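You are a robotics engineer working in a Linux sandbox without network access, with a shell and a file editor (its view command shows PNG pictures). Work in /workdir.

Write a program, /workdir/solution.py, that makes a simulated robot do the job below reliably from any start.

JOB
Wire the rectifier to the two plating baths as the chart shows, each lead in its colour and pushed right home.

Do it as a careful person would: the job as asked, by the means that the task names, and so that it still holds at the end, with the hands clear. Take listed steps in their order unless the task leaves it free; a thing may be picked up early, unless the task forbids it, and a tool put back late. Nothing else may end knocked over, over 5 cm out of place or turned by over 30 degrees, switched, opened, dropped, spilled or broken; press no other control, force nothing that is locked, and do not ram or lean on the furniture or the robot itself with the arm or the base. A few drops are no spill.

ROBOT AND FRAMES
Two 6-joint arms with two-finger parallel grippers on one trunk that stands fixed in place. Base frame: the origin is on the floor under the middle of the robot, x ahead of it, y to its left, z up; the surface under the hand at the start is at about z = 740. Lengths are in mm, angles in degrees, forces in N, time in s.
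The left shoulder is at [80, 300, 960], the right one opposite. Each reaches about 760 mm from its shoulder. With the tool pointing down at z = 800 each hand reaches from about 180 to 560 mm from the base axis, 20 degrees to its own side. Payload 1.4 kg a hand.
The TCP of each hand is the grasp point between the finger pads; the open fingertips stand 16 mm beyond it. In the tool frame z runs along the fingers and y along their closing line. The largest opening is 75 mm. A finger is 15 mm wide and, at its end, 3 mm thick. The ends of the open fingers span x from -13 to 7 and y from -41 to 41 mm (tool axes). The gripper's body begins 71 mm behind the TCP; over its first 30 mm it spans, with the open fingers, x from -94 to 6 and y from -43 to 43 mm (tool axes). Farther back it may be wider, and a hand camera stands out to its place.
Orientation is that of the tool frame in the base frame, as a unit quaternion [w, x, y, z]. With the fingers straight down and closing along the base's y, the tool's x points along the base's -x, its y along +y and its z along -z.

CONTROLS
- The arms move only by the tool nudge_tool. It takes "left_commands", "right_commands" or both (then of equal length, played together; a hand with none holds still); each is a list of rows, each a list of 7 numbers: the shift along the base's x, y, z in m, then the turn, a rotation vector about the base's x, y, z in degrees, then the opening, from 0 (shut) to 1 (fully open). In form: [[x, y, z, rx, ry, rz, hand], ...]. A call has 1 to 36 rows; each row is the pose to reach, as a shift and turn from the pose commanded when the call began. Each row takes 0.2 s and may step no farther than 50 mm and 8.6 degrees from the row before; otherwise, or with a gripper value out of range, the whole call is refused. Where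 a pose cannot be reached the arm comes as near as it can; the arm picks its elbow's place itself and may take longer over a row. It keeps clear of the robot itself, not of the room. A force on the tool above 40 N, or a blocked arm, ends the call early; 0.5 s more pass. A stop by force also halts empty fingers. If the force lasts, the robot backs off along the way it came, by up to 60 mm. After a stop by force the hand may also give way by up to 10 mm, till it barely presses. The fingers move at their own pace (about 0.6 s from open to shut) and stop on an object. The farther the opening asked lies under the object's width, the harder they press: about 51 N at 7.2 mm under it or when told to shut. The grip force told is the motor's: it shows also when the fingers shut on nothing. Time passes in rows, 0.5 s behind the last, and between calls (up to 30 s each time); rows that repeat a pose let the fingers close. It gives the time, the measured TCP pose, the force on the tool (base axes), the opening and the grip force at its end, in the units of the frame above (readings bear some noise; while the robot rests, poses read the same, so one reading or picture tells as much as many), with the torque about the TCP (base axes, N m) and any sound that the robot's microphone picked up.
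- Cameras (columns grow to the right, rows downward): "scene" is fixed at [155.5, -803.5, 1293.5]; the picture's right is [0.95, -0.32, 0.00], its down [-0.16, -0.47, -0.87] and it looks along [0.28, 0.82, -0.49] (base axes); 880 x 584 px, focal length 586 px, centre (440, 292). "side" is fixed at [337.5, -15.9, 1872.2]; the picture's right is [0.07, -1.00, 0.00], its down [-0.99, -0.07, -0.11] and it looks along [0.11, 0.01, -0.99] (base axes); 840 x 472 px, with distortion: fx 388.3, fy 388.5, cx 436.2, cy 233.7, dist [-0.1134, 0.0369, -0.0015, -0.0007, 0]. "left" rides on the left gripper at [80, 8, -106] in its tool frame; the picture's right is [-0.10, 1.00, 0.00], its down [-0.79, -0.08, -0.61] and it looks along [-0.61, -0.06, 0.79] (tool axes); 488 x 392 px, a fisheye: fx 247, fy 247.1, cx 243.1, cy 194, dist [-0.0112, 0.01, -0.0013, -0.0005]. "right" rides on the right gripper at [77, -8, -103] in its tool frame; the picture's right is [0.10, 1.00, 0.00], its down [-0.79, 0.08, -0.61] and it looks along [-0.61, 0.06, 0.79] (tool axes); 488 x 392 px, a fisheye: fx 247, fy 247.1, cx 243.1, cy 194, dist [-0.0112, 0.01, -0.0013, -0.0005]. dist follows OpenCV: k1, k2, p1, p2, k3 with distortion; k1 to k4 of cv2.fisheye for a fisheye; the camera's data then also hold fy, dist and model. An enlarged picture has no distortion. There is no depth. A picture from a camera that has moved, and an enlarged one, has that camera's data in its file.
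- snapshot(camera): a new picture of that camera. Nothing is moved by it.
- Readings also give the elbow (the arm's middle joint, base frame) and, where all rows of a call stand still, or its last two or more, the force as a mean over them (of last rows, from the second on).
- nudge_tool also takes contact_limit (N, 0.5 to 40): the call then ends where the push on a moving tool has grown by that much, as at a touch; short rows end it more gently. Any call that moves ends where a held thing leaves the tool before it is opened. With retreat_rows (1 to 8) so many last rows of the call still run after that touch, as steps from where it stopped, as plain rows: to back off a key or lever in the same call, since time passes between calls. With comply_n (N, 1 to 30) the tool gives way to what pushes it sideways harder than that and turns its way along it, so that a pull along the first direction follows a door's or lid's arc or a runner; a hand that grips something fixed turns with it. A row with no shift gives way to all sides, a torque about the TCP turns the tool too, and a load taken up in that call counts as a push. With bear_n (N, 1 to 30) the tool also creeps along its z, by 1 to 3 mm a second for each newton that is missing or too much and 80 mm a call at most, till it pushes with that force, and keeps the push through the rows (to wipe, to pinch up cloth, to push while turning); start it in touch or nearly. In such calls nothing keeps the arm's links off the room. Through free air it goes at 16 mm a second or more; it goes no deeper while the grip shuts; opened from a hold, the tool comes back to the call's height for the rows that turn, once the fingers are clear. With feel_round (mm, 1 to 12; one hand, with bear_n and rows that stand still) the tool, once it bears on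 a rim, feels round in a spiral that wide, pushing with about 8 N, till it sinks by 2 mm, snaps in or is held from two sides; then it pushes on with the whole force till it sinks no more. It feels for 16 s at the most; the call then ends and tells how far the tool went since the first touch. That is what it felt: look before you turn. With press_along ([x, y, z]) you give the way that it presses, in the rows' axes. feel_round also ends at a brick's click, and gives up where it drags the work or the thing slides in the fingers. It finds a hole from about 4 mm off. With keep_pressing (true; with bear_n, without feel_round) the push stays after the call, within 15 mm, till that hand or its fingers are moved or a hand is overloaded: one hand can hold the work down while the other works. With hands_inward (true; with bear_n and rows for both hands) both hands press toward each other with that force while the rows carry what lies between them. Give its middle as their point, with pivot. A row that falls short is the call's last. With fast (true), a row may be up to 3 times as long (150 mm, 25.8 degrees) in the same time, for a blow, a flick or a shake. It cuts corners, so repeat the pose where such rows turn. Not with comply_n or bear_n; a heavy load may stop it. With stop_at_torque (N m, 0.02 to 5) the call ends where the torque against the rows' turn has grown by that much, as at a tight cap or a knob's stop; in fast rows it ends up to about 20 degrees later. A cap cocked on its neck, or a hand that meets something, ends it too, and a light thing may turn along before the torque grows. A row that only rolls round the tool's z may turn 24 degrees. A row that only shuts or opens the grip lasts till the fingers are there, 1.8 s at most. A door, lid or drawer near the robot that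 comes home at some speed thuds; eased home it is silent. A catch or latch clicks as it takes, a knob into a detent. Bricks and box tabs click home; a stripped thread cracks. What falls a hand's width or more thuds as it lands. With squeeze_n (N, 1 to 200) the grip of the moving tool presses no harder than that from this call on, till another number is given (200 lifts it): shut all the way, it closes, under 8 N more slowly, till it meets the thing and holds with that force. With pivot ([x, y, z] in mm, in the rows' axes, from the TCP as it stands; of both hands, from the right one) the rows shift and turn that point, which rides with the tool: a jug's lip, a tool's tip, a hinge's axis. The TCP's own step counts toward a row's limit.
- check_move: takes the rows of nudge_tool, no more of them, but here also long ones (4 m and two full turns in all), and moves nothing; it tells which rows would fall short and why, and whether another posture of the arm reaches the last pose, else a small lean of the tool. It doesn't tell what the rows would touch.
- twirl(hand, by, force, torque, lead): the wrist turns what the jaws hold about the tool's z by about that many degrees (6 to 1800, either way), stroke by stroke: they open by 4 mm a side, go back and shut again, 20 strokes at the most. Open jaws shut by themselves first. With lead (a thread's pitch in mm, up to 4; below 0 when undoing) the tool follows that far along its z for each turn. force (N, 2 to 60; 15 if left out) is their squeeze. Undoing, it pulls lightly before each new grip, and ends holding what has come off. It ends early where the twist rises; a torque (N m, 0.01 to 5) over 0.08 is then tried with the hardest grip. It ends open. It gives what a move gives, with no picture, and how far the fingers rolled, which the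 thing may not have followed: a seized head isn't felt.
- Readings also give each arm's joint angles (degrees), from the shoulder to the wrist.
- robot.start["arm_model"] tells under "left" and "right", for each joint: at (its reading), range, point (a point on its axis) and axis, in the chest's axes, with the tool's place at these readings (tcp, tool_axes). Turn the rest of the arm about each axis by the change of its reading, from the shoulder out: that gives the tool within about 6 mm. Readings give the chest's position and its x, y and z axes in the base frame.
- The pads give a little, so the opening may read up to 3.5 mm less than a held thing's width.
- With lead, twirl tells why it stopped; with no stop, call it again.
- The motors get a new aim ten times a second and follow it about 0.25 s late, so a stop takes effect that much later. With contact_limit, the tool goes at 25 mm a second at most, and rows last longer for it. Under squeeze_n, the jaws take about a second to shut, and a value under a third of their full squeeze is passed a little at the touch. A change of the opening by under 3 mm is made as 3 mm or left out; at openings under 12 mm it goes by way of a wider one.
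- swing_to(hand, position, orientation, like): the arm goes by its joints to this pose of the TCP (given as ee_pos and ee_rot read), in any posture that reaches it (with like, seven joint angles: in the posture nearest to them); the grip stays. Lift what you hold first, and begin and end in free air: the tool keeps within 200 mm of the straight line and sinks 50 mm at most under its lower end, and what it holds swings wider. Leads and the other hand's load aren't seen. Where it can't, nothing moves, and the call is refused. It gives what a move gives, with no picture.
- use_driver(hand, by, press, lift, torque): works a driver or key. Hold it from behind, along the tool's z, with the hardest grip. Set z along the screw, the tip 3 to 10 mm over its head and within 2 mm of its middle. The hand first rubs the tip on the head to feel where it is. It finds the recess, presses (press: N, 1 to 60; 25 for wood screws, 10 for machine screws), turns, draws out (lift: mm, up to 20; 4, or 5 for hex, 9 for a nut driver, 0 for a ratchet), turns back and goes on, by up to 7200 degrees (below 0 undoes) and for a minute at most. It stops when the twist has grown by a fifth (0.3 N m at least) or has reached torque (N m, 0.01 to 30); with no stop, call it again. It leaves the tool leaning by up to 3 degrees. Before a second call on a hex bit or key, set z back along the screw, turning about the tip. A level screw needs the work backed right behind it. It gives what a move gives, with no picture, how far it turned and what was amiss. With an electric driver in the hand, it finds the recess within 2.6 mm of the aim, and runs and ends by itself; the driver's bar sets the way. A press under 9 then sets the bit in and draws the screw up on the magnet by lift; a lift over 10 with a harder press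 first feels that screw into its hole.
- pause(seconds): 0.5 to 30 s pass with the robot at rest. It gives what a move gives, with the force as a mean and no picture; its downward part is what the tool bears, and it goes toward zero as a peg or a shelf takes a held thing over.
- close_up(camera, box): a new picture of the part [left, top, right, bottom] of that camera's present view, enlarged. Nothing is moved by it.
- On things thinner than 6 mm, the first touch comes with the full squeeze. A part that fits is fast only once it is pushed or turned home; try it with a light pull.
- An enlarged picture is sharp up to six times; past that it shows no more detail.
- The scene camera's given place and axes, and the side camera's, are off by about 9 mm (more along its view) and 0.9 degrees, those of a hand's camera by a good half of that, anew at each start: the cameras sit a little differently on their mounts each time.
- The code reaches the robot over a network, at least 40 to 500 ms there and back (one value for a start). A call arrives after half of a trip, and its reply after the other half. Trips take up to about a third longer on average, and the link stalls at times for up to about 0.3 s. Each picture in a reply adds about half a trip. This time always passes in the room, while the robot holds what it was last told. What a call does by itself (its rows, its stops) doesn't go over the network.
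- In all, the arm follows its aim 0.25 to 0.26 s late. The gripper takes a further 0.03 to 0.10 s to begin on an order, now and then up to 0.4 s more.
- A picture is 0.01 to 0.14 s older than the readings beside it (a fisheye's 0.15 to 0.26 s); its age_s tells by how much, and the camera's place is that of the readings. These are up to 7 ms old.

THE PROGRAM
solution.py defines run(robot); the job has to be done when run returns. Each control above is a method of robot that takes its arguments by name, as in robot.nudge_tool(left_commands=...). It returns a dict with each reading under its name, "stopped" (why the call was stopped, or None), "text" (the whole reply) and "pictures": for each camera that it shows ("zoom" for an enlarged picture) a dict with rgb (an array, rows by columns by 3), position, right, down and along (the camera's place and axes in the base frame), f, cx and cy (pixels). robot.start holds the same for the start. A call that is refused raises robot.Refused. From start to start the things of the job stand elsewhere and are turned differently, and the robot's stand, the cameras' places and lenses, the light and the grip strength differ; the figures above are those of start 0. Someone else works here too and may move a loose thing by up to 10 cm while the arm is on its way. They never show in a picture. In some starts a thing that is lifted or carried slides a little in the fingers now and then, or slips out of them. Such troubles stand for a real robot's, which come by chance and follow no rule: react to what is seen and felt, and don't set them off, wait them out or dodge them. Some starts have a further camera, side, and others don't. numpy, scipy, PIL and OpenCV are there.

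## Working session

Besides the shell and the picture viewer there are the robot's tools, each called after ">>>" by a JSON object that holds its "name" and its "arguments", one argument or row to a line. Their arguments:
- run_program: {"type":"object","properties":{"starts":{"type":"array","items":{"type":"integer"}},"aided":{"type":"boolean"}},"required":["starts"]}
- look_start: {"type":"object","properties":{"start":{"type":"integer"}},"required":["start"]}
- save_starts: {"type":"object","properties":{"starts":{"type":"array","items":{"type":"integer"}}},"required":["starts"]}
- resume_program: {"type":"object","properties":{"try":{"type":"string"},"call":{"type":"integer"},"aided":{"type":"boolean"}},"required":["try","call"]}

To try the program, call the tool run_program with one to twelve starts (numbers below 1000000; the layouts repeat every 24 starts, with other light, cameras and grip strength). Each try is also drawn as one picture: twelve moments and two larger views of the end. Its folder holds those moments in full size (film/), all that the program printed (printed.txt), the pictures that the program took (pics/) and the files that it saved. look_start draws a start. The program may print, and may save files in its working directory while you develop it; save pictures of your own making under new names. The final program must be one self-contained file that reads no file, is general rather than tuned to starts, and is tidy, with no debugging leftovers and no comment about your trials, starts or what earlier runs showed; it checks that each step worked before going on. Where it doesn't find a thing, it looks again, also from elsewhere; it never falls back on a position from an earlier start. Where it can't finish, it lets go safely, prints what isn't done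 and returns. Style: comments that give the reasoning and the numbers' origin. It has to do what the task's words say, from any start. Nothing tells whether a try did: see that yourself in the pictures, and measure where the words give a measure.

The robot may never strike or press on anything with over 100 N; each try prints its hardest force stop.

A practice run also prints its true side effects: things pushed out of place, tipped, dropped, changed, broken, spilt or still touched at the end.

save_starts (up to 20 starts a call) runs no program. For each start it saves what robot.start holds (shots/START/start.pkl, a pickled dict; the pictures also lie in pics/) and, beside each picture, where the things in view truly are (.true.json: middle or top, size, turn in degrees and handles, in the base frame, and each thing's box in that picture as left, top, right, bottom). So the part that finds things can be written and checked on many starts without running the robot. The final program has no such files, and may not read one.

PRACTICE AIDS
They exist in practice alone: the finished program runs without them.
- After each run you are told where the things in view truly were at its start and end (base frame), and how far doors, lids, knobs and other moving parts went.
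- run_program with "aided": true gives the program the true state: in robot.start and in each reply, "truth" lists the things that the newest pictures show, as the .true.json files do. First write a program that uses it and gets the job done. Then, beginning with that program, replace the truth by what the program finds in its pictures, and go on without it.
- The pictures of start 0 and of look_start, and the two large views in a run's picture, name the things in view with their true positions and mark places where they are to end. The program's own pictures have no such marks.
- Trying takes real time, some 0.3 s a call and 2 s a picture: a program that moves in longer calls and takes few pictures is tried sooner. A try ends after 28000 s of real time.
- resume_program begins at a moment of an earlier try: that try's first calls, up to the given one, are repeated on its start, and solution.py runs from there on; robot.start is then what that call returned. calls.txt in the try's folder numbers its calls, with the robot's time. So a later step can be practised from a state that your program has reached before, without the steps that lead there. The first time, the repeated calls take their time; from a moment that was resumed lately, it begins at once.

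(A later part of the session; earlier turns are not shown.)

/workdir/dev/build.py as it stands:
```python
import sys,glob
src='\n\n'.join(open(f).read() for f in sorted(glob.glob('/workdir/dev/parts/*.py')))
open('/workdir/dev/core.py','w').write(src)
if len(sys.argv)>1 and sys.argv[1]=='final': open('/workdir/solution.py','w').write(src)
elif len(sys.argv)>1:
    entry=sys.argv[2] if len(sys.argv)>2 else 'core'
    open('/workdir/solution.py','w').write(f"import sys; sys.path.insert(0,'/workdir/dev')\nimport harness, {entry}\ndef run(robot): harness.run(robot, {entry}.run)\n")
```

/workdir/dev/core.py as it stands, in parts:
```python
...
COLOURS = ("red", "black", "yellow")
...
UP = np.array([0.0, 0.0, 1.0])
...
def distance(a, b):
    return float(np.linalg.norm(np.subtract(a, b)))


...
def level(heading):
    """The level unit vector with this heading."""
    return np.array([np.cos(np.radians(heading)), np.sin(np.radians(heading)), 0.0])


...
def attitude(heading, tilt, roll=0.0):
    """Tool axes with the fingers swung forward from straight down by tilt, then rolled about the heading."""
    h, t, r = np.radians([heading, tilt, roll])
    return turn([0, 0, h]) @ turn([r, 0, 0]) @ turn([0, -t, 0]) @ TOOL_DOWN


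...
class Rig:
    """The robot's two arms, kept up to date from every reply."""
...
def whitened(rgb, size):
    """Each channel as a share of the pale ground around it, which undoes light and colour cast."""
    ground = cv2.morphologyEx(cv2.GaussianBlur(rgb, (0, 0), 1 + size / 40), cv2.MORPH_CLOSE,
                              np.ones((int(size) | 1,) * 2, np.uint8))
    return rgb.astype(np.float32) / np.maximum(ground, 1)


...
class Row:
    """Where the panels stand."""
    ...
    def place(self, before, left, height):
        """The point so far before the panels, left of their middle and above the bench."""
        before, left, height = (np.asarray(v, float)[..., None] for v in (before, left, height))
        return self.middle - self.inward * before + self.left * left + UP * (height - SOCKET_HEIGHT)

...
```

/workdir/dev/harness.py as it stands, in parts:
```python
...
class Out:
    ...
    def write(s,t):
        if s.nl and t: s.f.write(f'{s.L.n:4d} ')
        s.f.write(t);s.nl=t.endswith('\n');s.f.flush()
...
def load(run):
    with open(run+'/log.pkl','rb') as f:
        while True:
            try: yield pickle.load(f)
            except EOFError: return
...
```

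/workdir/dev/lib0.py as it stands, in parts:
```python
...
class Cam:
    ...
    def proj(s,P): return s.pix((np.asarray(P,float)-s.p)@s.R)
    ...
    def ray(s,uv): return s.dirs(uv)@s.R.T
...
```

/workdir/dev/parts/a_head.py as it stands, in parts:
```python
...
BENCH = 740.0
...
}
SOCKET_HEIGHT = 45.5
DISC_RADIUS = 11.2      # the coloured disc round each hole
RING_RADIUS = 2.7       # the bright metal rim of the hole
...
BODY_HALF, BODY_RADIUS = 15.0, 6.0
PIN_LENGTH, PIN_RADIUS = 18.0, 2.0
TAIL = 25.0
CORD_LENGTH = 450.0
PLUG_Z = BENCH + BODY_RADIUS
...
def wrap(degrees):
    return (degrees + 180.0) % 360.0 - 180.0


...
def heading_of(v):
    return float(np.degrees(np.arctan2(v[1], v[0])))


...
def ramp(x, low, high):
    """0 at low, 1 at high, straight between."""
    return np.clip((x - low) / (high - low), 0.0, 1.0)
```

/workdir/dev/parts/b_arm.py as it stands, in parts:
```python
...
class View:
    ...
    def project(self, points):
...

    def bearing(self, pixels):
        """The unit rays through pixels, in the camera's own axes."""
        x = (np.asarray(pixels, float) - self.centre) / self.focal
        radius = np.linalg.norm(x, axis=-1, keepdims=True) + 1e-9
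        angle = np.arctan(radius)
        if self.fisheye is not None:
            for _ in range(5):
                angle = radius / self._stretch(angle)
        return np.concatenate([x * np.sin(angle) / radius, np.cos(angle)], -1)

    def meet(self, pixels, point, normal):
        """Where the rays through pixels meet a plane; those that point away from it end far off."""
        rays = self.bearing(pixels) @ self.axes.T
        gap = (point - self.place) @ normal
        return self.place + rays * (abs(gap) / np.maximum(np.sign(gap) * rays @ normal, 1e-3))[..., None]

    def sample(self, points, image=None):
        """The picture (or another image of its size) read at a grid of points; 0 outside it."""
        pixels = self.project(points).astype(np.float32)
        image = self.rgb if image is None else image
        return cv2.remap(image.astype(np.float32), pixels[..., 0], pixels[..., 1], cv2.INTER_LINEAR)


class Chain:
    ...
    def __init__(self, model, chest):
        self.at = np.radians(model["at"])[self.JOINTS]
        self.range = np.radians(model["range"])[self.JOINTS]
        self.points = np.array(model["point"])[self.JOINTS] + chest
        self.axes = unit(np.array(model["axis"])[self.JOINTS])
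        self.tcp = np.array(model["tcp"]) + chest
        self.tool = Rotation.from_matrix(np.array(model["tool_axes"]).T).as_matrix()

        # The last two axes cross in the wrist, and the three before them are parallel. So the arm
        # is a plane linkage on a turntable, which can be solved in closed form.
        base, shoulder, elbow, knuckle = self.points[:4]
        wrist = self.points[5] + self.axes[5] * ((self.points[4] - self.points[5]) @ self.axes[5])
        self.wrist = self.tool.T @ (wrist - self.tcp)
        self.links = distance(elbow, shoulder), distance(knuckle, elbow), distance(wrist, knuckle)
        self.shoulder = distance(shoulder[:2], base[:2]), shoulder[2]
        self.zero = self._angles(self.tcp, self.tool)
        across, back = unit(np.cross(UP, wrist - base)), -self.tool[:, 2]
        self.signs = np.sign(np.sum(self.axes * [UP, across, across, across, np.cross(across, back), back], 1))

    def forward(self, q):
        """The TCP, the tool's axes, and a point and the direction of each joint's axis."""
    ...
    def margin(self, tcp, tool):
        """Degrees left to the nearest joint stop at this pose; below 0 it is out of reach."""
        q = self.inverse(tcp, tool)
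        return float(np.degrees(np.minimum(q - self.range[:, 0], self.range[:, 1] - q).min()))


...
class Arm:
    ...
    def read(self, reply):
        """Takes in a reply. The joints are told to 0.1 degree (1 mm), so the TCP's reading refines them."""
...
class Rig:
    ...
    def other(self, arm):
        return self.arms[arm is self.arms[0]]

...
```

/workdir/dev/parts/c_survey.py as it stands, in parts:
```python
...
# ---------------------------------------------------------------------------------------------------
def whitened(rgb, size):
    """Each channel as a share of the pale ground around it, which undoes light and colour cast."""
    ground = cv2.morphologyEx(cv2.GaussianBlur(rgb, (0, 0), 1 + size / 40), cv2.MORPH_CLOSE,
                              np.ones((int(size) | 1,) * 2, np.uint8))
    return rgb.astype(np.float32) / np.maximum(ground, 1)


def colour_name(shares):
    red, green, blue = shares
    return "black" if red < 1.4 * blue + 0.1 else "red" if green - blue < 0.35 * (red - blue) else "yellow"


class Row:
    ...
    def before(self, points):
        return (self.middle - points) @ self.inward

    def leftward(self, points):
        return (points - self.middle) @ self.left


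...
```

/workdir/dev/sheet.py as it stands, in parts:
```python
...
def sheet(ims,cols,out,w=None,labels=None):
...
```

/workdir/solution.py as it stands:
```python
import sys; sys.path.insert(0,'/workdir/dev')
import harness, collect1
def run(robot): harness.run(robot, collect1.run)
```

View /workdir/v/a.png

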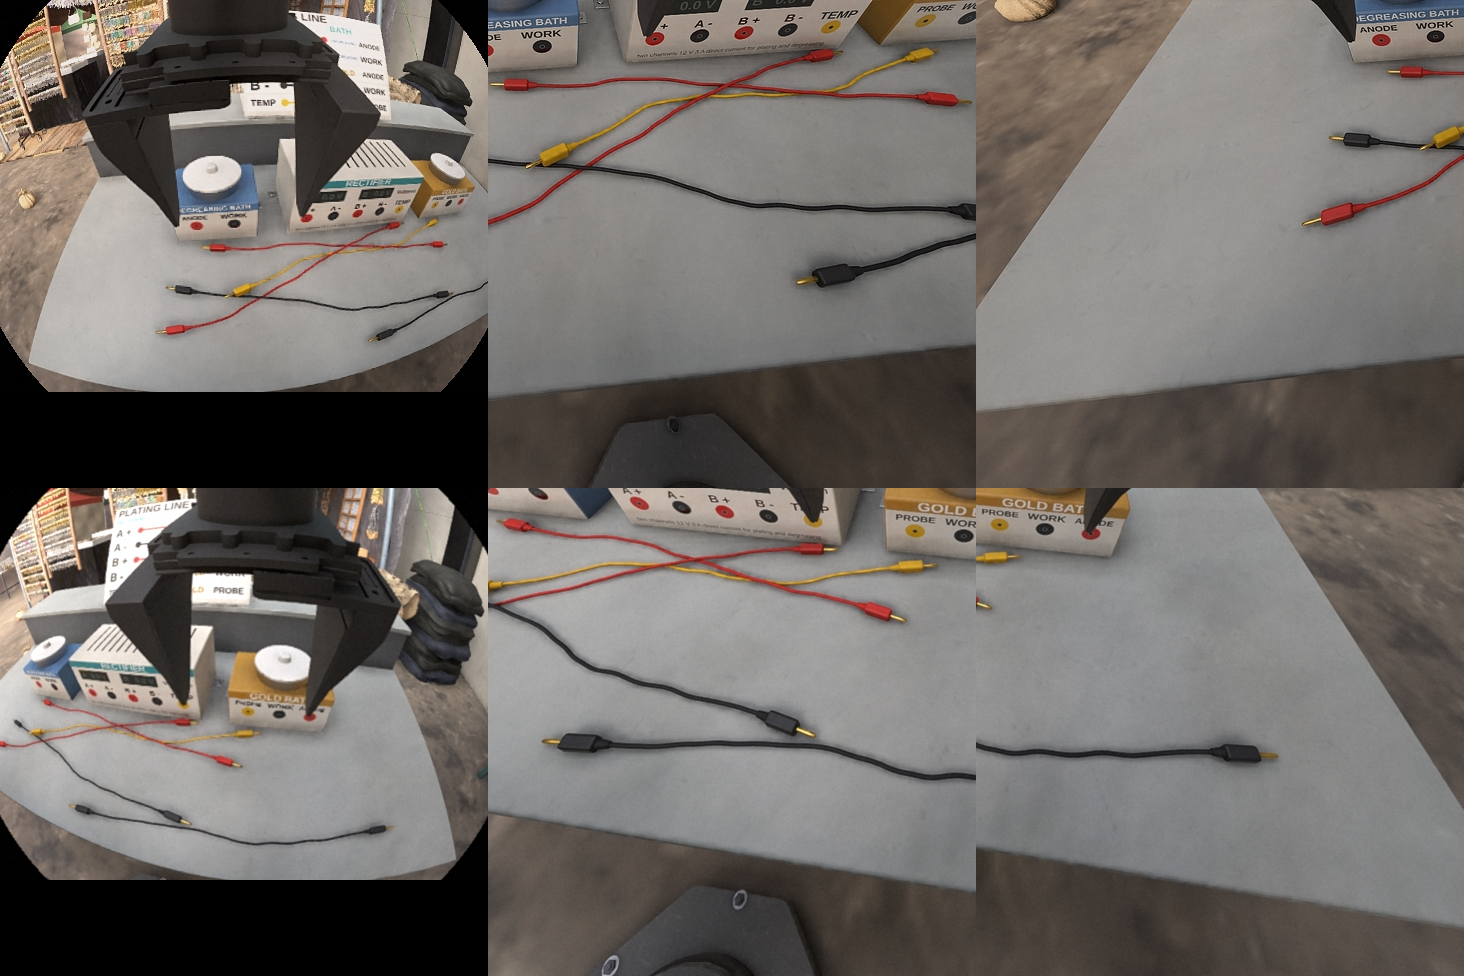

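```bash
cd /workdir && cat > /tmp/s.py <<'E'
import sys;sys.path.insert(0,'/workdir/dev')
from ev1 import *
from collections import defaultdict
C=defaultdict(list);M=defaultdict(list);ims=[]
for i in range(24):
    row,E,V,T=pickle.load(open(f'D/{i}/ov.pkl','rb'));row=Row(*row);V=[v for v in V if v.fisheye is None]
    b,l=np.mgrid[-30:330,620:-620:-1];P=row.place(b,l,6);best=np.full(b.shape,1e9);mos=np.zeros((*b.shape,3))
    for v in V:
        w=whitened(v.rgb,41);ins=v.sample(P,np.ones(w.shape[:2]))>0.99;d=np.where(ins,np.linalg.norm(P-v.place,axis=-1),1e9);m=d<best;best[m]=d[m];mos[m]=v.sample(P,w)[m]
        for c,p,dd,k in T:
            u=v.project(p)
            if u.min()>40 and u.max()<448 and distance(p,v.place)<520:
                C[c].append(v.sample(np.array([[p+dd*t for t in(-8,0,8)]]),w)[0]);C['pin'].append(v.sample(np.array([[p+dd*t for t in(23,26,29)]]),w)[0])
                a,s=np.meshgrid(np.arange(-45,45,.25),np.arange(-20,20,.25));M[c].append(v.sample(p+a[...,None]*dd+s[...,None]*np.cross(UP,dd),w))
    ims.append(np.uint8(np.clip(mos[...,::-1]*200,0,255)))
for c,x in C.items():
    x=np.concatenate(x);print(c,*[np.percentile(y,[2,20,50,80,98]) for y in(x[:,0],x[:,1],x[:,2],(x[:,1]-x[:,2])/(x[:,1]+x[:,2]),x[:,1]/x[:,0])])
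sheet(ims+[np.uint8(np.clip(np.mean(M[c],0)[...,::-1]*200,0,255)) for c in COLOURS],3,'v/a.png',620,list(range(27)))
E
python3 /tmp/s.py
```

```text
black [0.26 0.33 0.38 0.42 0.47] [0.26 0.33 0.37 0.41 0.47] [0.27 0.34 0.39 0.44 0.5 ] [-0.05 -0.03 -0.02 -0.01 -0.  ] [0.94 0.97 0.98 1.   1.04]
pin [0.62 0.76 0.94 1.21 1.5 ] [0.51 0.63 0.81 1.1  1.42] [0.24 0.37 0.48 0.73 1.03] [0.09 0.18 0.24 0.3  0.4 ] [0.77 0.81 0.86 0.93 1.01]
red [0.98 1.02 1.06 1.1  1.17] [0.3  0.35 0.39 0.43 0.49] [0.27 0.33 0.38 0.42 0.5 ] [-0.01  0.01  0.02  0.03  0.05] [0.29 0.33 0.36 0.39 0.46]
yellow [1.   1.04 1.08 1.11 1.15] [0.9  0.99 1.03 1.06 1.12] [0.22 0.29 0.33 0.38 0.48] [0.39 0.47 0.51 0.55 0.62] [0.85 0.91 0.97 1.   1.01]
```

View /workdir/v/a.png

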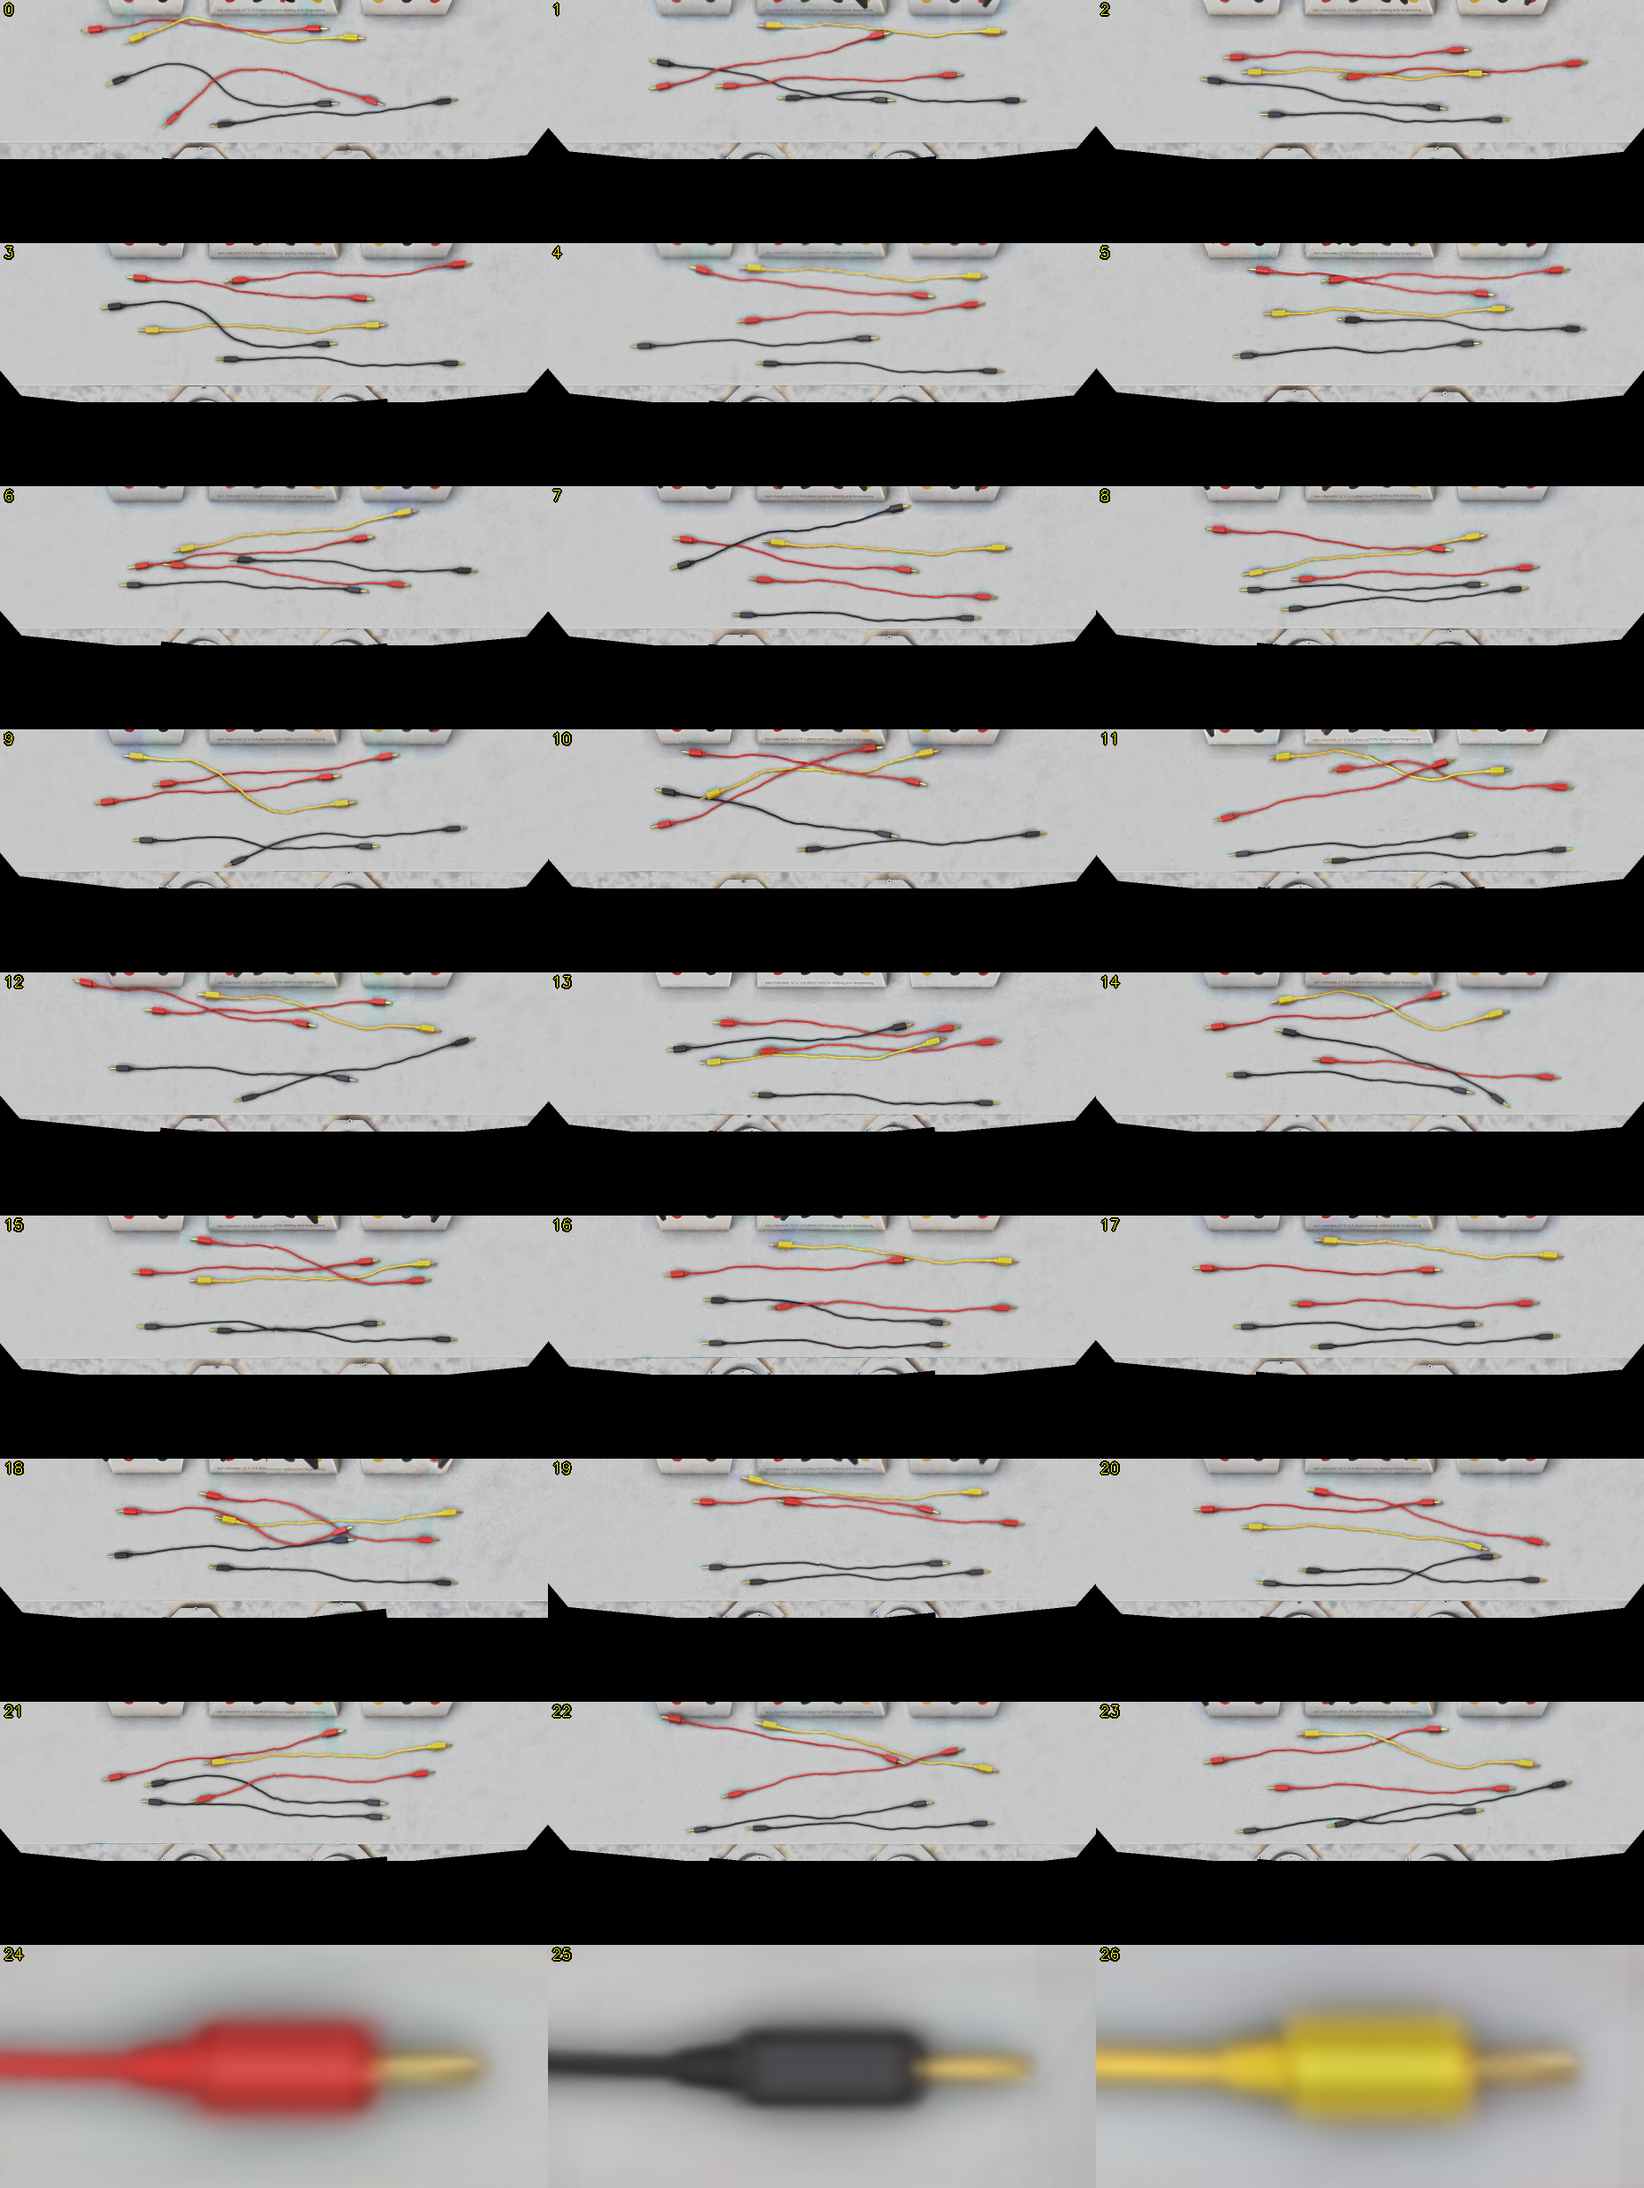

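```bash
cd /workdir && cat > /tmp/s.py <<'E'
import sys;sys.path.insert(0,'/workdir/dev')
from ev1 import *
class R: start=pickle.load(open('shots/0/start.pkl','rb'))
rig=Rig(R)
for hd in(0,45,70,90,110,135,180):
  print('heading',hd,' y from -500 to 550 step 25')
  for x in(220,280,340,400,460,520):
    o=['','']
    for k,a in enumerate(rig.arms):
      for y in range(-500,551,25):
        p=np.array([x,y,757.])-13.5*level(hd)
        ok=lambda dh,r: min(a.chain.margin(p+UP*z,attitude(hd+dh,37,r)) for z in(0,50))>5
        o[k]+='#' if ok(0,0) else '1' if any(ok(0,r) for r in(-12,12)) else '2' if any(ok(0,r) for r in(-25,25)) else '3' if any(ok(d,r) for r in(-25,0,25) for d in(-15,15)) else '.'
    print(x,*o)
E
python3 /tmp/s.py
```

```text
heading 0  y from -500 to 550 step 25
220 ###########################11223.32211##### ###11223.32211#############################
280 #############################1123211####### #####1123211###############################
340 ########################################### ###########################################
400 ########################################### ###########################################
460 ########################################### ###########################################
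520 ########################################### ###########################################
heading 45  y from -500 to 550 step 25
220 ...............33333332221######11222232### 21######11222232###########################
280 ........3333333333311###################### ###########################################
340 33333333333333333########################## ###########################################
400 333333333333332111######################### ###########################################
460 3333333332211111111######################## ###########################################
520 33332111111111111111####################### ###########################################
heading 70  y from -500 to 550 step 25
220 ..........................33321####1111#### ..33321####1111############################
280 ........................33321############## 33321######################################
340 ......................33331################ 331########################################
400 ...................333331################## 1##########################################
460 .................333333#################### ###########################################
520 ..............33333333111################## 1##########################################
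heading 90  y from -500 to 550 step 25
220 ..............................332########## ......332##################################
280 ............................33321########## ....33321##################################
340 ...........................33321########### ...33321###################################
400 ...........................3331############ ...3331####################################
460 .........................33333############# .33333#####################################
520 .........................3333############## .3333######################################
heading 110  y from -500 to 550 step 25
220 ................................3321####### ........3321###############################
280 ...............................33321####### .......33321###############################
340 ...............................33321####### .......33321###############################
400 ................................3331####### ........3331###############################
460 ................................3333####### ........3333###############################
520 ...............................33333####### .......33333###############################
heading 135  y from -500 to 550 step 25
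220 ...................................3321#### ...........3321############################
280 ...................................33321### ...........33321###########################
340 ....................................33331## ............33331##########################
400 ......................................33333 ..............33333#####1111###############
460 .......................................3333 ...............33333111111111##############
520 ........................................333 ................333333211111111############
heading 180  y from -500 to 550 step 25
220 233333333333333333......................... .......................33333333333333333211
280 333333333333............................... .............................33333333333333
340 333333333.................................. ................................33333333333
400 33333...................................... ....................................3333333
460 3.......................................... ........................................333
520 ........................................... ...........................................
```

```bash
cd /workdir && python3 - <<'E'
p='/workdir/dev/parts/b_arm.py';s=open(p).read()
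s=s.replace('''np.cross(across, back), back], 1))
''','''np.cross(across, back), back], 1))
        self.range[2, 0] = self.at[2] - self.zero[2] + np.radians(15)     # the elbow is never quite stretched
''')
open(p,'w').write(s)
E
python3 dev/build.py; sed -i 's/for hd in(0,45,70,90,110,135,180)/print(rig.arms[0].chain.signs,np.degrees(rig.arms[0].chain.range[2]),rig.arms[0].chain.links,rig.arms[0].chain.points)\nfor hd in(0,45,70,90,110,135)/' /tmp/s.py; python3 /tmp/s.py
```

```text
[-1.  1.  1.  1.  1.  1.] [ 28.73 175.  ] (264.03708072920364, 252.30269518972642, 73.96705612662142) [[  60.   299.9  919. ]
 [  80.   300.   959.9]
 [ 198.6  300.9 1195.8]
 [ 440.7  302.7 1124.8]
 [ 480.5  303.1 1051. ]
 [ 441.1  302.4 1015.5]]
heading 0  y from -500 to 550 step 25
220 .......32211###############11223.32211##### ###11223.32211###############11223.........
280 .......32211#################1123211####### #####1123211#################11223.........
340 ........2211############################### #############################1123..........
400 .........2211############################## ############################1122...........
460 ...........2211############################ ##########################1122.............
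520 .............211########################### #########################112...............
heading 45  y from -500 to 550 step 25
220 ...............33333332221######11222232### 21######11222232#################12........
280 ...........3333333311###################### ################################12.........
340 ...........333333########################## ################################2..........
400 ............332211######################### ##############################13...........
460 .............332211######################## #############################3.............
520 ...............322211###################### ###########################3...............
heading 70  y from -500 to 550 step 25
220 ..........................33321####1111#### ..33321####1111###################3........
280 ........................33321############## 33321############################3.........
340 ......................33331################ 331#############################3..........
400 ...................333331################## 1#############################13...........
460 .................333333#################### ############################123............
520 .................33333111################## 1#########################123..............
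heading 90  y from -500 to 550 step 25
220 ..............................332########## ......332########################13........
280 ............................33321########## ....33321#######################12.........
340 ...........................33321########### ...33321#######################12..........
400 ...........................3331############ ...3331#######################12...........
460 .........................33333############# .33333#####################1122............
520 .........................3333############## .3333###################11222..............
heading 110  y from -500 to 550 step 25
220 ................................3321####### ........3321#####################12........
280 ...............................33321####### .......33321###################112.........
340 ...............................33321####### .......33321##################112..........
400 ................................3331####### ........3331################1122...........
460 ................................3333####### ........3333#############11122.............
520 ...............................33333####### .......33333#######111112222...............
heading 135  y from -500 to 550 step 25
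220 ...................................3321#### ...........3321################1122........
280 ...................................33321### ...........33321#############11222.........
340 ....................................33331## ............33331##########111223..........
400 ......................................33333 ..............33333#####1112223............
460 .......................................3333 ...............33333111122223..............
520 ........................................333 ................3333332233.................
```

```bash
cd /workdir && cat > /tmp/s.py <<'E'
import sys;sys.path.insert(0,'/workdir/dev')
from lib0 import *;from sheet import sheet
ims=[]
for i in range(24):
    st=pickle.load(open(f'shots/{i}/start.pkl','rb'));c=Cam(st['pictures']['scene']);im=c.rgb[...,::-1].copy()
    for x,z,col in((150,890,(0,255,0)),(150,740,(0,0,255))):
        P=np.array([[x,y,z] for y in range(-500,501,50)]);u=c.proj(P)[((P-c.p)@c.R)[:,2]>100]
        cv2.polylines(im,[u.astype(np.int32)],False,col,2)
    ims.append(cv2.resize(im,(400,270)))
    if i==0:
        for u in((262,212),(252,583),(195,462)): r=c.ray(u);print([(c.p+r*(z-c.p[2])/r[2]).round() for z in(870,890)])
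    print(st['chest position'],end='')
sheet(ims[:16],4,'v/a.png',None,list(range(24)))
E
python3 /tmp/s.py
```

```text
[array([172., 316., 870.]), array([171., 263., 890.])]
[array([ 109., -485.,  870.]), array([ 111., -500.,  890.])]
[array([  64., -335.,  870.]), array([  68., -357.,  890.])]
[-0.0, -0.1, 959.9][0.2, 0.1, 960.2][-0.0, 0.2, 960.1][-0.1, 0.2, 960.1][0.1, 0.0, 959.9][0.1, -0.1, 960.0][-0.2, -0.0, 959.9][0.0, -0.1, 960.0][0.1, 0.0, 960.0][-0.0, 0.0, 960.0][-0.0, -0.1, 959.9][-0.1, 0.0, 959.9][0.1, -0.1, 959.9][-0.1, -0.2, 959.9][0.1, -0.1, 960.2][-0.1, -0.0, 960.2][0.2, 0.1, 959.9][-0.1, -0.1, 960.1][0.0, 0.2, 960.0][0.1, -0.1, 960.1][0.0, -0.0, 959.9][0.2, -0.1, 959.8][-0.2, -0.1, 959.9][0.2, 0.0, 960.1]
```

View /workdir/v/a.png

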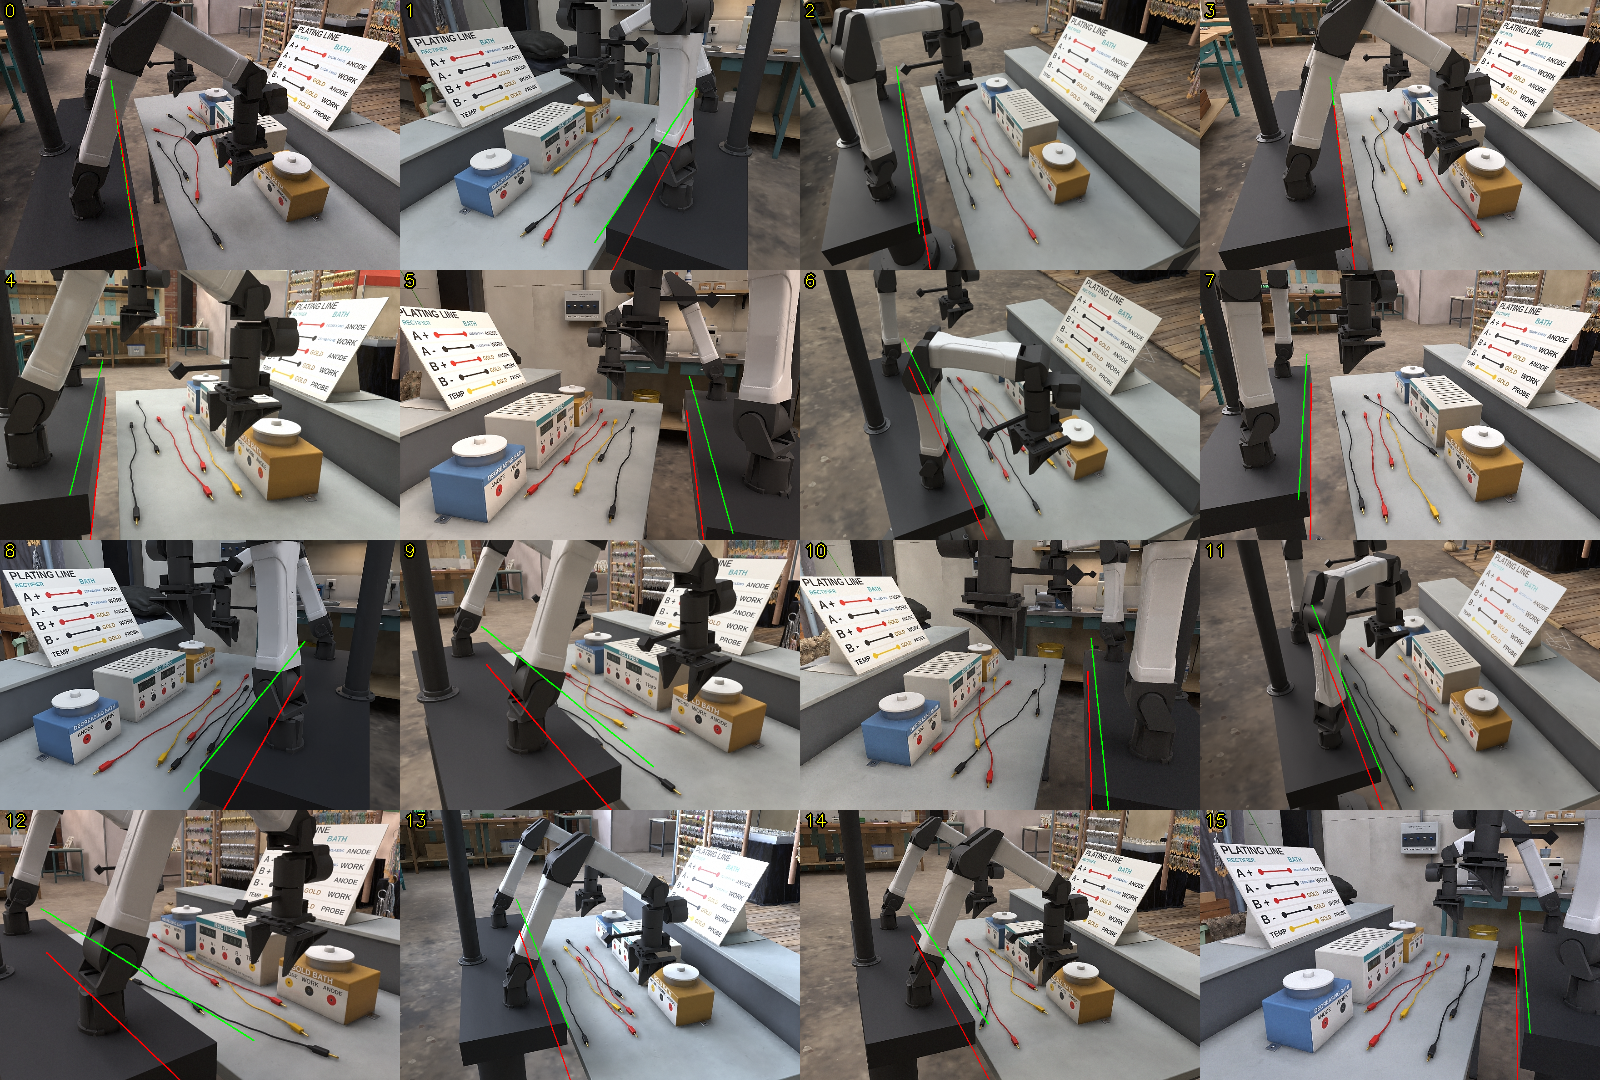

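```bash
cd /workdir && python3 - <<'E'
p='/workdir/dev/parts/c_survey.py';s=open(p).read()
a=s.index("def whitened");b=s.index("def colour_name")
s=s[:a]+'''def whitened(rgb, size):
    """Each channel as a share of the pale ground within size pixels, which undoes light and colour cast."""
    size, rgb = int(size) | 1, rgb.astype(np.float32)
    dull = cv2.GaussianBlur(rgb.min(-1), (0, 0), 1 + size / 40) + 1
    ground = cv2.morphologyEx(dull, cv2.MORPH_CLOSE, np.ones((size, size), np.uint8))
    pale = (dull / ground) ** 8 * dull ** 2
    window = (2 * size + 1,) * 2
    cast = cv2.blur((rgb + 1) * pale[..., None], window) / cv2.blur(dull * pale, window)[..., None]
    return rgb / (ground[..., None] * cast)


'''+s[b:]
open(p,'w').write(s)
E
cat > dev/parts/d_sight.py <<'E'
# ---------------------------------------------------------------------------------------------------
# Finding plugs and following cords
# ---------------------------------------------------------------------------------------------------
# The middle of a plug's body, the way its pin points, and how well the picture bears that out (0 to 1).
Plug = namedtuple("Plug", "colour middle axis score")

BRASS = len(COLOURS)


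def tints(view, point):
    """How red, black, yellow and brassy each pixel is, from 0 to 1, for things about as far off as point.

    As shares of the ground's red, green and blue, red is (1.06, 0.39, 0.38), black (0.38, 0.37, 0.39),
    yellow (1.08, 1.03, 0.33) and brass about (0.94, 0.81, 0.48). Shadows stay above 0.6.
    """
    red, green, blue = cv2.split(whitened(view.rgb, 40 * view.focal[0] / distance(point, view.place)))
    return cv2.merge([ramp(red - green - np.abs(green - blue), 0.12, 0.48), ramp(np.maximum(red, green), 0.70, 0.45),
                      ramp(green - blue, 0.15, 0.5), ramp((green - blue) / (green + blue + 0.1), 0.04, 0.15)])


def plug_stencils(axis, plane, ray, step, rear):
    """What a plug's plastic and its pin cover of a plane when seen along a ray, as matched filters.

    The plug lies in the plane, and only its part ahead of rear is drawn. Each stencil is positive
    inside the outline and negative just outside, and a perfect match sums to 1.
    """
    normal = np.cross(*plane)
    frame = np.array([axis, np.cross(normal, axis), normal])
    half = int(42 / step)
    circle = np.array([level(a)[:2] for a in range(0, 360, 30)]) + 1e-6
    square = 4 * np.sign(circle) + 2 * circle      # the body's edges are rounded by 2 mm

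    def outline(*sections):
        points = np.vstack([np.c_[np.full(len(ring), along), ring] for along, ring in sections]) @ frame
        flat = (points - np.outer(points @ normal / (ray @ normal), ray)) @ plane.T / step + half
        fine = np.zeros((4 * half + 2,) * 2, np.uint8)
        cv2.fillConvexPoly(fine, cv2.convexHull(np.int32(np.round((2 * flat + 0.5) * 16))), 1, shift=4)
        return cv2.resize(np.float32(fine), None, fx=0.5, fy=0.5, interpolation=cv2.INTER_AREA)

    plastic = outline((max(rear, 1 - BODY_HALF), square), (BODY_HALF - 1.5, square), (BODY_HALF, 0.75 * square))
    if rear < -BODY_HALF:
        plastic = np.maximum(plastic, outline((-BODY_HALF, 4.5 * circle), (-TAIL, 3 * circle)))
    pin = outline((BODY_HALF, PIN_RADIUS * circle), (TIP - 1.5, PIN_RADIUS * circle), (TIP - 0.2, 0.9 * circle))
    stencils = []
    for cover, free, blur in ((plastic, 1, 3.0), (pin * (1 - plastic), 1 - plastic, 2.0)):
        stencil = (cover - 0.7 * cv2.GaussianBlur(cover, (0, 0), blur / step)) * free
        stencil *= (np.indices(cover.shape).T - half) @ plane @ axis * step > rear + 2
        stencils.append(stencil / np.sum(stencil * cover))
    return stencils


def match_plug(view, tint, colour, origin, plane, reach, angles, step, rear=-TAIL):
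    """The best place within reach of origin, and the best of the angles, for a plug that lies in a plane."""
    spare = int(reach / step)
    half = int(42 / step) + spare
    sheet = view.sample(origin + (np.indices((2 * half + 1,) * 2).T - half) * step @ plane, tint)
    layers = [np.ascontiguousarray(sheet[..., k]) for k in (COLOURS.index(colour), BRASS)]
    found = []
    for angle in angles:
        axis = level(angle)[:2] @ plane
        plastic, pin = (cv2.matchTemplate(layer, stencil, cv2.TM_CCORR) for layer, stencil
                        in zip(layers, plug_stencils(axis, plane, origin - view.place, step, rear)))
        # The worse half counts most: a cord may pass for a pin, or a knot of cords for a body.
        _, score, _, spot = cv2.minMaxLoc((plastic + pin + np.minimum(plastic, pin)) / 3)
        found.append(Plug(colour, origin + (np.array(spot) - spare) * step @ plane, axis, score))
    return max(found, key=lambda plug: plug.score)


def find_lying_plug(view, tint, colour, near, reach, headings):
    flat = np.eye(3)[:2]
    rough = match_plug(view, tint, colour, near, flat, reach, headings, 1.0)
    if rough.score < 0.35:
        return rough
    return match_plug(view, tint, colour, rough.middle, flat, 2, heading_of(rough.axis) + np.arange(-6, 7, 1.5), 0.5)


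class BenchMap:
    """What lies before the panels, from pictures taken high above it."""

    DEPTH, BEHIND, HALF_WIDTH = 300, 60, 700    # the bench's front edge is 300 mm before the panels

    def __init__(self, row, views):
        self.row, self.views = row, views
        self.tints = [tints(view, view.meet(np.array(view.rgb.shape[1::-1]) / 2, PLUG_Z * UP, UP)) for view in views]
        self.points = row.place(*np.mgrid[-self.BEHIND:self.DEPTH, -self.HALF_WIDTH:self.HALF_WIDTH], 2)
        self.sheet = np.max([view.sample(self.points, tint) for view, tint in zip(views, self.tints)], 0)

    def read(self, layer, points):
        return ndimage.map_coordinates(layer, [self.row.before(points) + self.BEHIND,
                                               self.row.leftward(points) + self.HALF_WIDTH], order=1, mode="nearest")

    def plugs(self, colour, count):
        """The best plugs of a colour that lie on the bench, count at the most."""
        bulk = cv2.GaussianBlur(self.sheet[..., COLOURS.index(colour)], (0, 0), 5)
        bulk *= unit_clearance(self.row, self.points) > 3
        found = []
        for _ in range(count + 8):
            _, peak, _, (x, y) = cv2.minMaxLoc(bulk)
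            if peak < 0.5:      # a single cord reaches 0.4, a plug 0.8
                break
            cv2.circle(bulk, (x, y), 14, 0, -1)
            near = np.r_[self.points[y, x, :2], PLUG_Z]
            for view, tint in zip(self.views, self.tints):
                if view.shows(near):
                    found.append(find_lying_plug(view, tint, colour, near, 14, range(0, 360, 10)))
        plugs = []
        for plug in sorted(found, key=lambda plug: -plug.score):
            if plug.score > 0.45 and not any(abs((plug.middle - other.middle) @ other.axis) < 30 and abs(
                    np.cross(plug.middle - other.middle, other.axis)[2]) < 10 for other in plugs):
                plugs.append(plug)
        return plugs[:count]

    def cord_costs(self, plug, ends):
        """For each of the other ends, how badly the best cord from this plug to it fits the pictures.

        A beam search walks from the plug's tail in steps of 5 mm. It pays for leaving the colour and
        for bending, which keeps it straight on at crossings, and at last for a wrong length.
        """
        stride, beam = 5.0, 1200
        own = cv2.GaussianBlur(self.sheet[..., COLOURS.index(plug.colour)], (0, 0), 1)
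        hidden = self.sheet[..., :BRASS].max(-1)
        stray = ramp(own, 0.8, 0.2) * (1.5 - 1.2 * hidden)     # it may run on under another cord
        bends = np.radians([0, -5, 5, -11, 11, -20, 20])
        spots, ways, costs = np.array([plug.middle - TAIL * plug.axis]), np.radians([heading_of(-plug.axis)]), np.zeros(1)
        goals = [self._goal(end) for end in ends]
        best = np.full(len(ends), 40.0)
        for walked in np.arange(stride, CORD_LENGTH + 60, stride):
            ways = (ways[:, None] + bends).ravel()
            steps = np.c_[np.cos(ways), np.sin(ways), 0 * ways]
            spots = np.repeat(spots, len(bends), 0) + stride * steps
            costs = (costs[:, None] + (bends / 0.35) ** 2).ravel() + self.read(stray, spots)
            order = np.argsort(costs)
            cells = np.round(np.c_[spots[order, :2] / 2, ways[order] / 0.15]) @ [1e7, 1e3, 1]
            keep = order[np.sort(np.unique(cells, return_index=True)[1])[:beam]]
            spots, ways, costs, steps = spots[keep], ways[keep], costs[keep], steps[keep]
            for k, (end, (goal, slack)) in enumerate(zip(ends, goals)):
                misfit = np.sum((spots - goal)[:, :2] ** 2, 1) / 36 + 8 * (1 - steps @ end.axis)
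                best[k] = min(best[k], np.min(costs + misfit) + ((walked - CORD_LENGTH) / slack) ** 2)
        return best

    def _goal(self, plug):
        """Where a plug's tail shows on the map, and how far the cord's length may seem off up to there."""
        tail = plug.middle - TAIL * plug.axis
        if tail[2] < PLUG_Z + 10:
            return tail, 8.0
        view = min(self.views, key=lambda view: distance(view.place, tail))
        return view.place + (tail - view.place) * (view.place[2] - BENCH) / (view.place[2] - tail[2]), 30.0
E
cat > dev/parts/e_room.py <<'E'
# ---------------------------------------------------------------------------------------------------
# Room to move
# ---------------------------------------------------------------------------------------------------
def box_clearance(row, points, low, high):
    """How far points lie outside a box given as (before the panels, to the left, above the bench)."""
    local = np.stack([row.before(points), row.leftward(points), points[..., 2] - BENCH], -1)
    outside = np.maximum(low - local, local - high)
    return np.linalg.norm(np.maximum(outside, 0), axis=-1) + np.minimum(outside.max(-1), 0)


def unit_clearance(row, points):
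    return np.min([box_clearance(row, points, (-200, right, -99), (0, left, UNIT_HEIGHT)) for right, left in UNITS], 0)
E
python3 - <<'E'
p='/workdir/dev/parts/a_head.py';s=open(p).read()
s=s.replace("SOCKET_HEIGHT = 45.5\n","UNITS = ((203, 375), (-147, 147), (-403, -198))     # from where to where each reaches along the row\nUNIT_HEIGHT = 126.0\nSOCKET_HEIGHT = 45.5\n")
s=s.replace("TAIL = 25.0","TIP, TAIL = BODY_HALF + PIN_LENGTH, 25.0")
open(p,'w').write(s)
p='/workdir/dev/parts/b_arm.py';s=open(p).read()
s=s.replace('''    def bearing(self''','''    def shows(self, point):
        pixel = self.project(point)
        return bool(np.all(pixel > 10) and np.all(pixel < np.array(self.rgb.shape[1::-1]) - 10))

    def bearing(self''')
open(p,'w').write(s)
E
python3 dev/build.py; cat > dev/ev2.py <<'E'
import sys;sys.path.insert(0,'/workdir/dev')
from ev1 import *
from multiprocessing import Pool
def one(i):
    row,E,V,T=pickle.load(open(f'D/{i}/ov.pkl','rb'));row=Row(*row);V=[v for v in V if v.fisheye is None]
    t=time.time();M=BenchMap(row,V);o=f'{i} ';err=[]
    for c,n in zip(COLOURS,(4,4,2)):
        P=M.plugs(c,n+1);o+=f'| {c[0]} {P[min(n,len(P))-1].score:.2f} {P[n].score if len(P)>n else 0:.2f} ';P=P[:n];K=[]
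        for p in P:
            tt=min(T,key=lambda t:distance(t[1],p.middle));d=p.middle-tt[1];e=[d@p.axis,np.cross(p.axis,d)[2],wrap(heading_of(p.axis)-heading_of(tt[2]))];err.append(e);K.append(tt[3])
            if np.abs(e).max()>6: o+=f'BAD{np.round(e)} '
        if n==4:
            C=np.array([M.cord_costs(p,P) for p in P]);same=np.equal.outer(K,K)
            o+=f'{C[same&~np.eye(len(P),dtype=bool)].max():.0f}/{C[~same].min():.0f} '
    return o+f'{time.time()-t:.1f}s',err
with Pool(2) as p: O=p.map(one,range(24))
for o in O: print(o[0])
e=np.concatenate([o[1] for o in O]);print(np.median(e,0),np.percentile(np.abs(e),[50,95],axis=0))
E
OMP_NUM_THREADS=1 python3 dev/ev2.py
```

```text
0 | r 0.51 0.00 5/40 | b 0.69 0.00 3/40 | y 0.69 0.50 BAD[  3.   1. 179.] 6.9s
1 | r 0.78 0.00 2/40 | b 0.82 0.00 3/40 | y 0.79 0.48 6.4s
2 | r 0.84 0.00 4/40 | b 0.90 0.00 2/40 | y 0.83 0.48 6.4s
3 | r 0.78 0.00 2/40 | b 0.89 0.00 2/40 | y 0.84 0.49 6.7s
4 | r 0.77 0.00 2/31 | b 0.77 0.00 3/40 | y 0.72 0.47 BAD[ -1.   2. 177.] 6.8s
5 | r 0.78 0.00 2/40 | b 0.86 0.00 2/40 | y 0.82 0.55 7.7s
6 | r 0.82 0.48 2/40 | b 0.87 0.00 2/40 | y 0.79 0.46 7.2s
7 | r 0.83 0.00 2/40 | b 0.85 0.00 2/40 | y 0.81 0.51 6.1s
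8 | r 0.84 0.00 2/40 | b 0.90 0.00 2/29 | y 0.78 0.50 BAD[  -0.   -1. -177.] 6.7s
9 | r 0.83 0.47 2/40 | b 0.89 0.00 2/40 | y 0.80 0.53 7.7s
10 | r 0.81 0.54 2/40 | b 0.89 0.00 3/40 | y 0.80 0.53 7.4s
11 | r 0.84 0.49 2/40 | b 0.91 0.00 2/40 | y 0.82 0.52 7.4s
12 | r 0.81 0.00 3/40 | b 0.85 0.00 2/40 | y 0.79 0.48 7.6s
13 | r 0.88 0.00 3/40 | b 0.87 0.00 2/40 | y 0.87 0.54 7.0s
14 | r 0.83 0.00 3/40 | b 0.90 0.00 2/29 | y 0.77 0.52 7.3s
15 | r 0.85 0.00 2/40 | b 0.91 0.00 2/40 | y 0.81 0.49 7.3s
16 | r 0.78 0.00 2/40 | b 0.89 0.00 2/34 | y 0.75 0.52 BAD[   4.   -2. -176.] 7.2s
17 | r 0.84 0.00 2/40 | b 0.90 0.00 2/40 | y 0.78 0.51 6.2s
18 | r 0.77 0.45 3/40 | b 0.82 0.00 2/40 | y 0.74 0.51 BAD[  3.  -0. 180.] 6.6s
19 | r 0.74 0.47 2/40 | b 0.89 0.00 2/31 | y 0.75 0.49 BAD[ -1.   1. 176.] 6.8s
20 | r 0.81 0.00 2/40 | b 0.90 0.00 2/40 | y 0.81 0.49 5.8s
21 | r 0.77 0.00 3/40 | b 0.87 0.00 2/12 | y 0.79 0.53 6.2s
22 | r 0.80 0.00 2/40 | b 0.89 0.00 2/40 | y 0.78 0.47 6.2s
23 | r 0.83 0.00 3/40 | b 0.88 0.00 2/40 | y 0.80 0.54 6.1s
[0.64 0.02 0.23] [[0.92 0.64 0.86]
 [2.81 1.9  3.04]]
```

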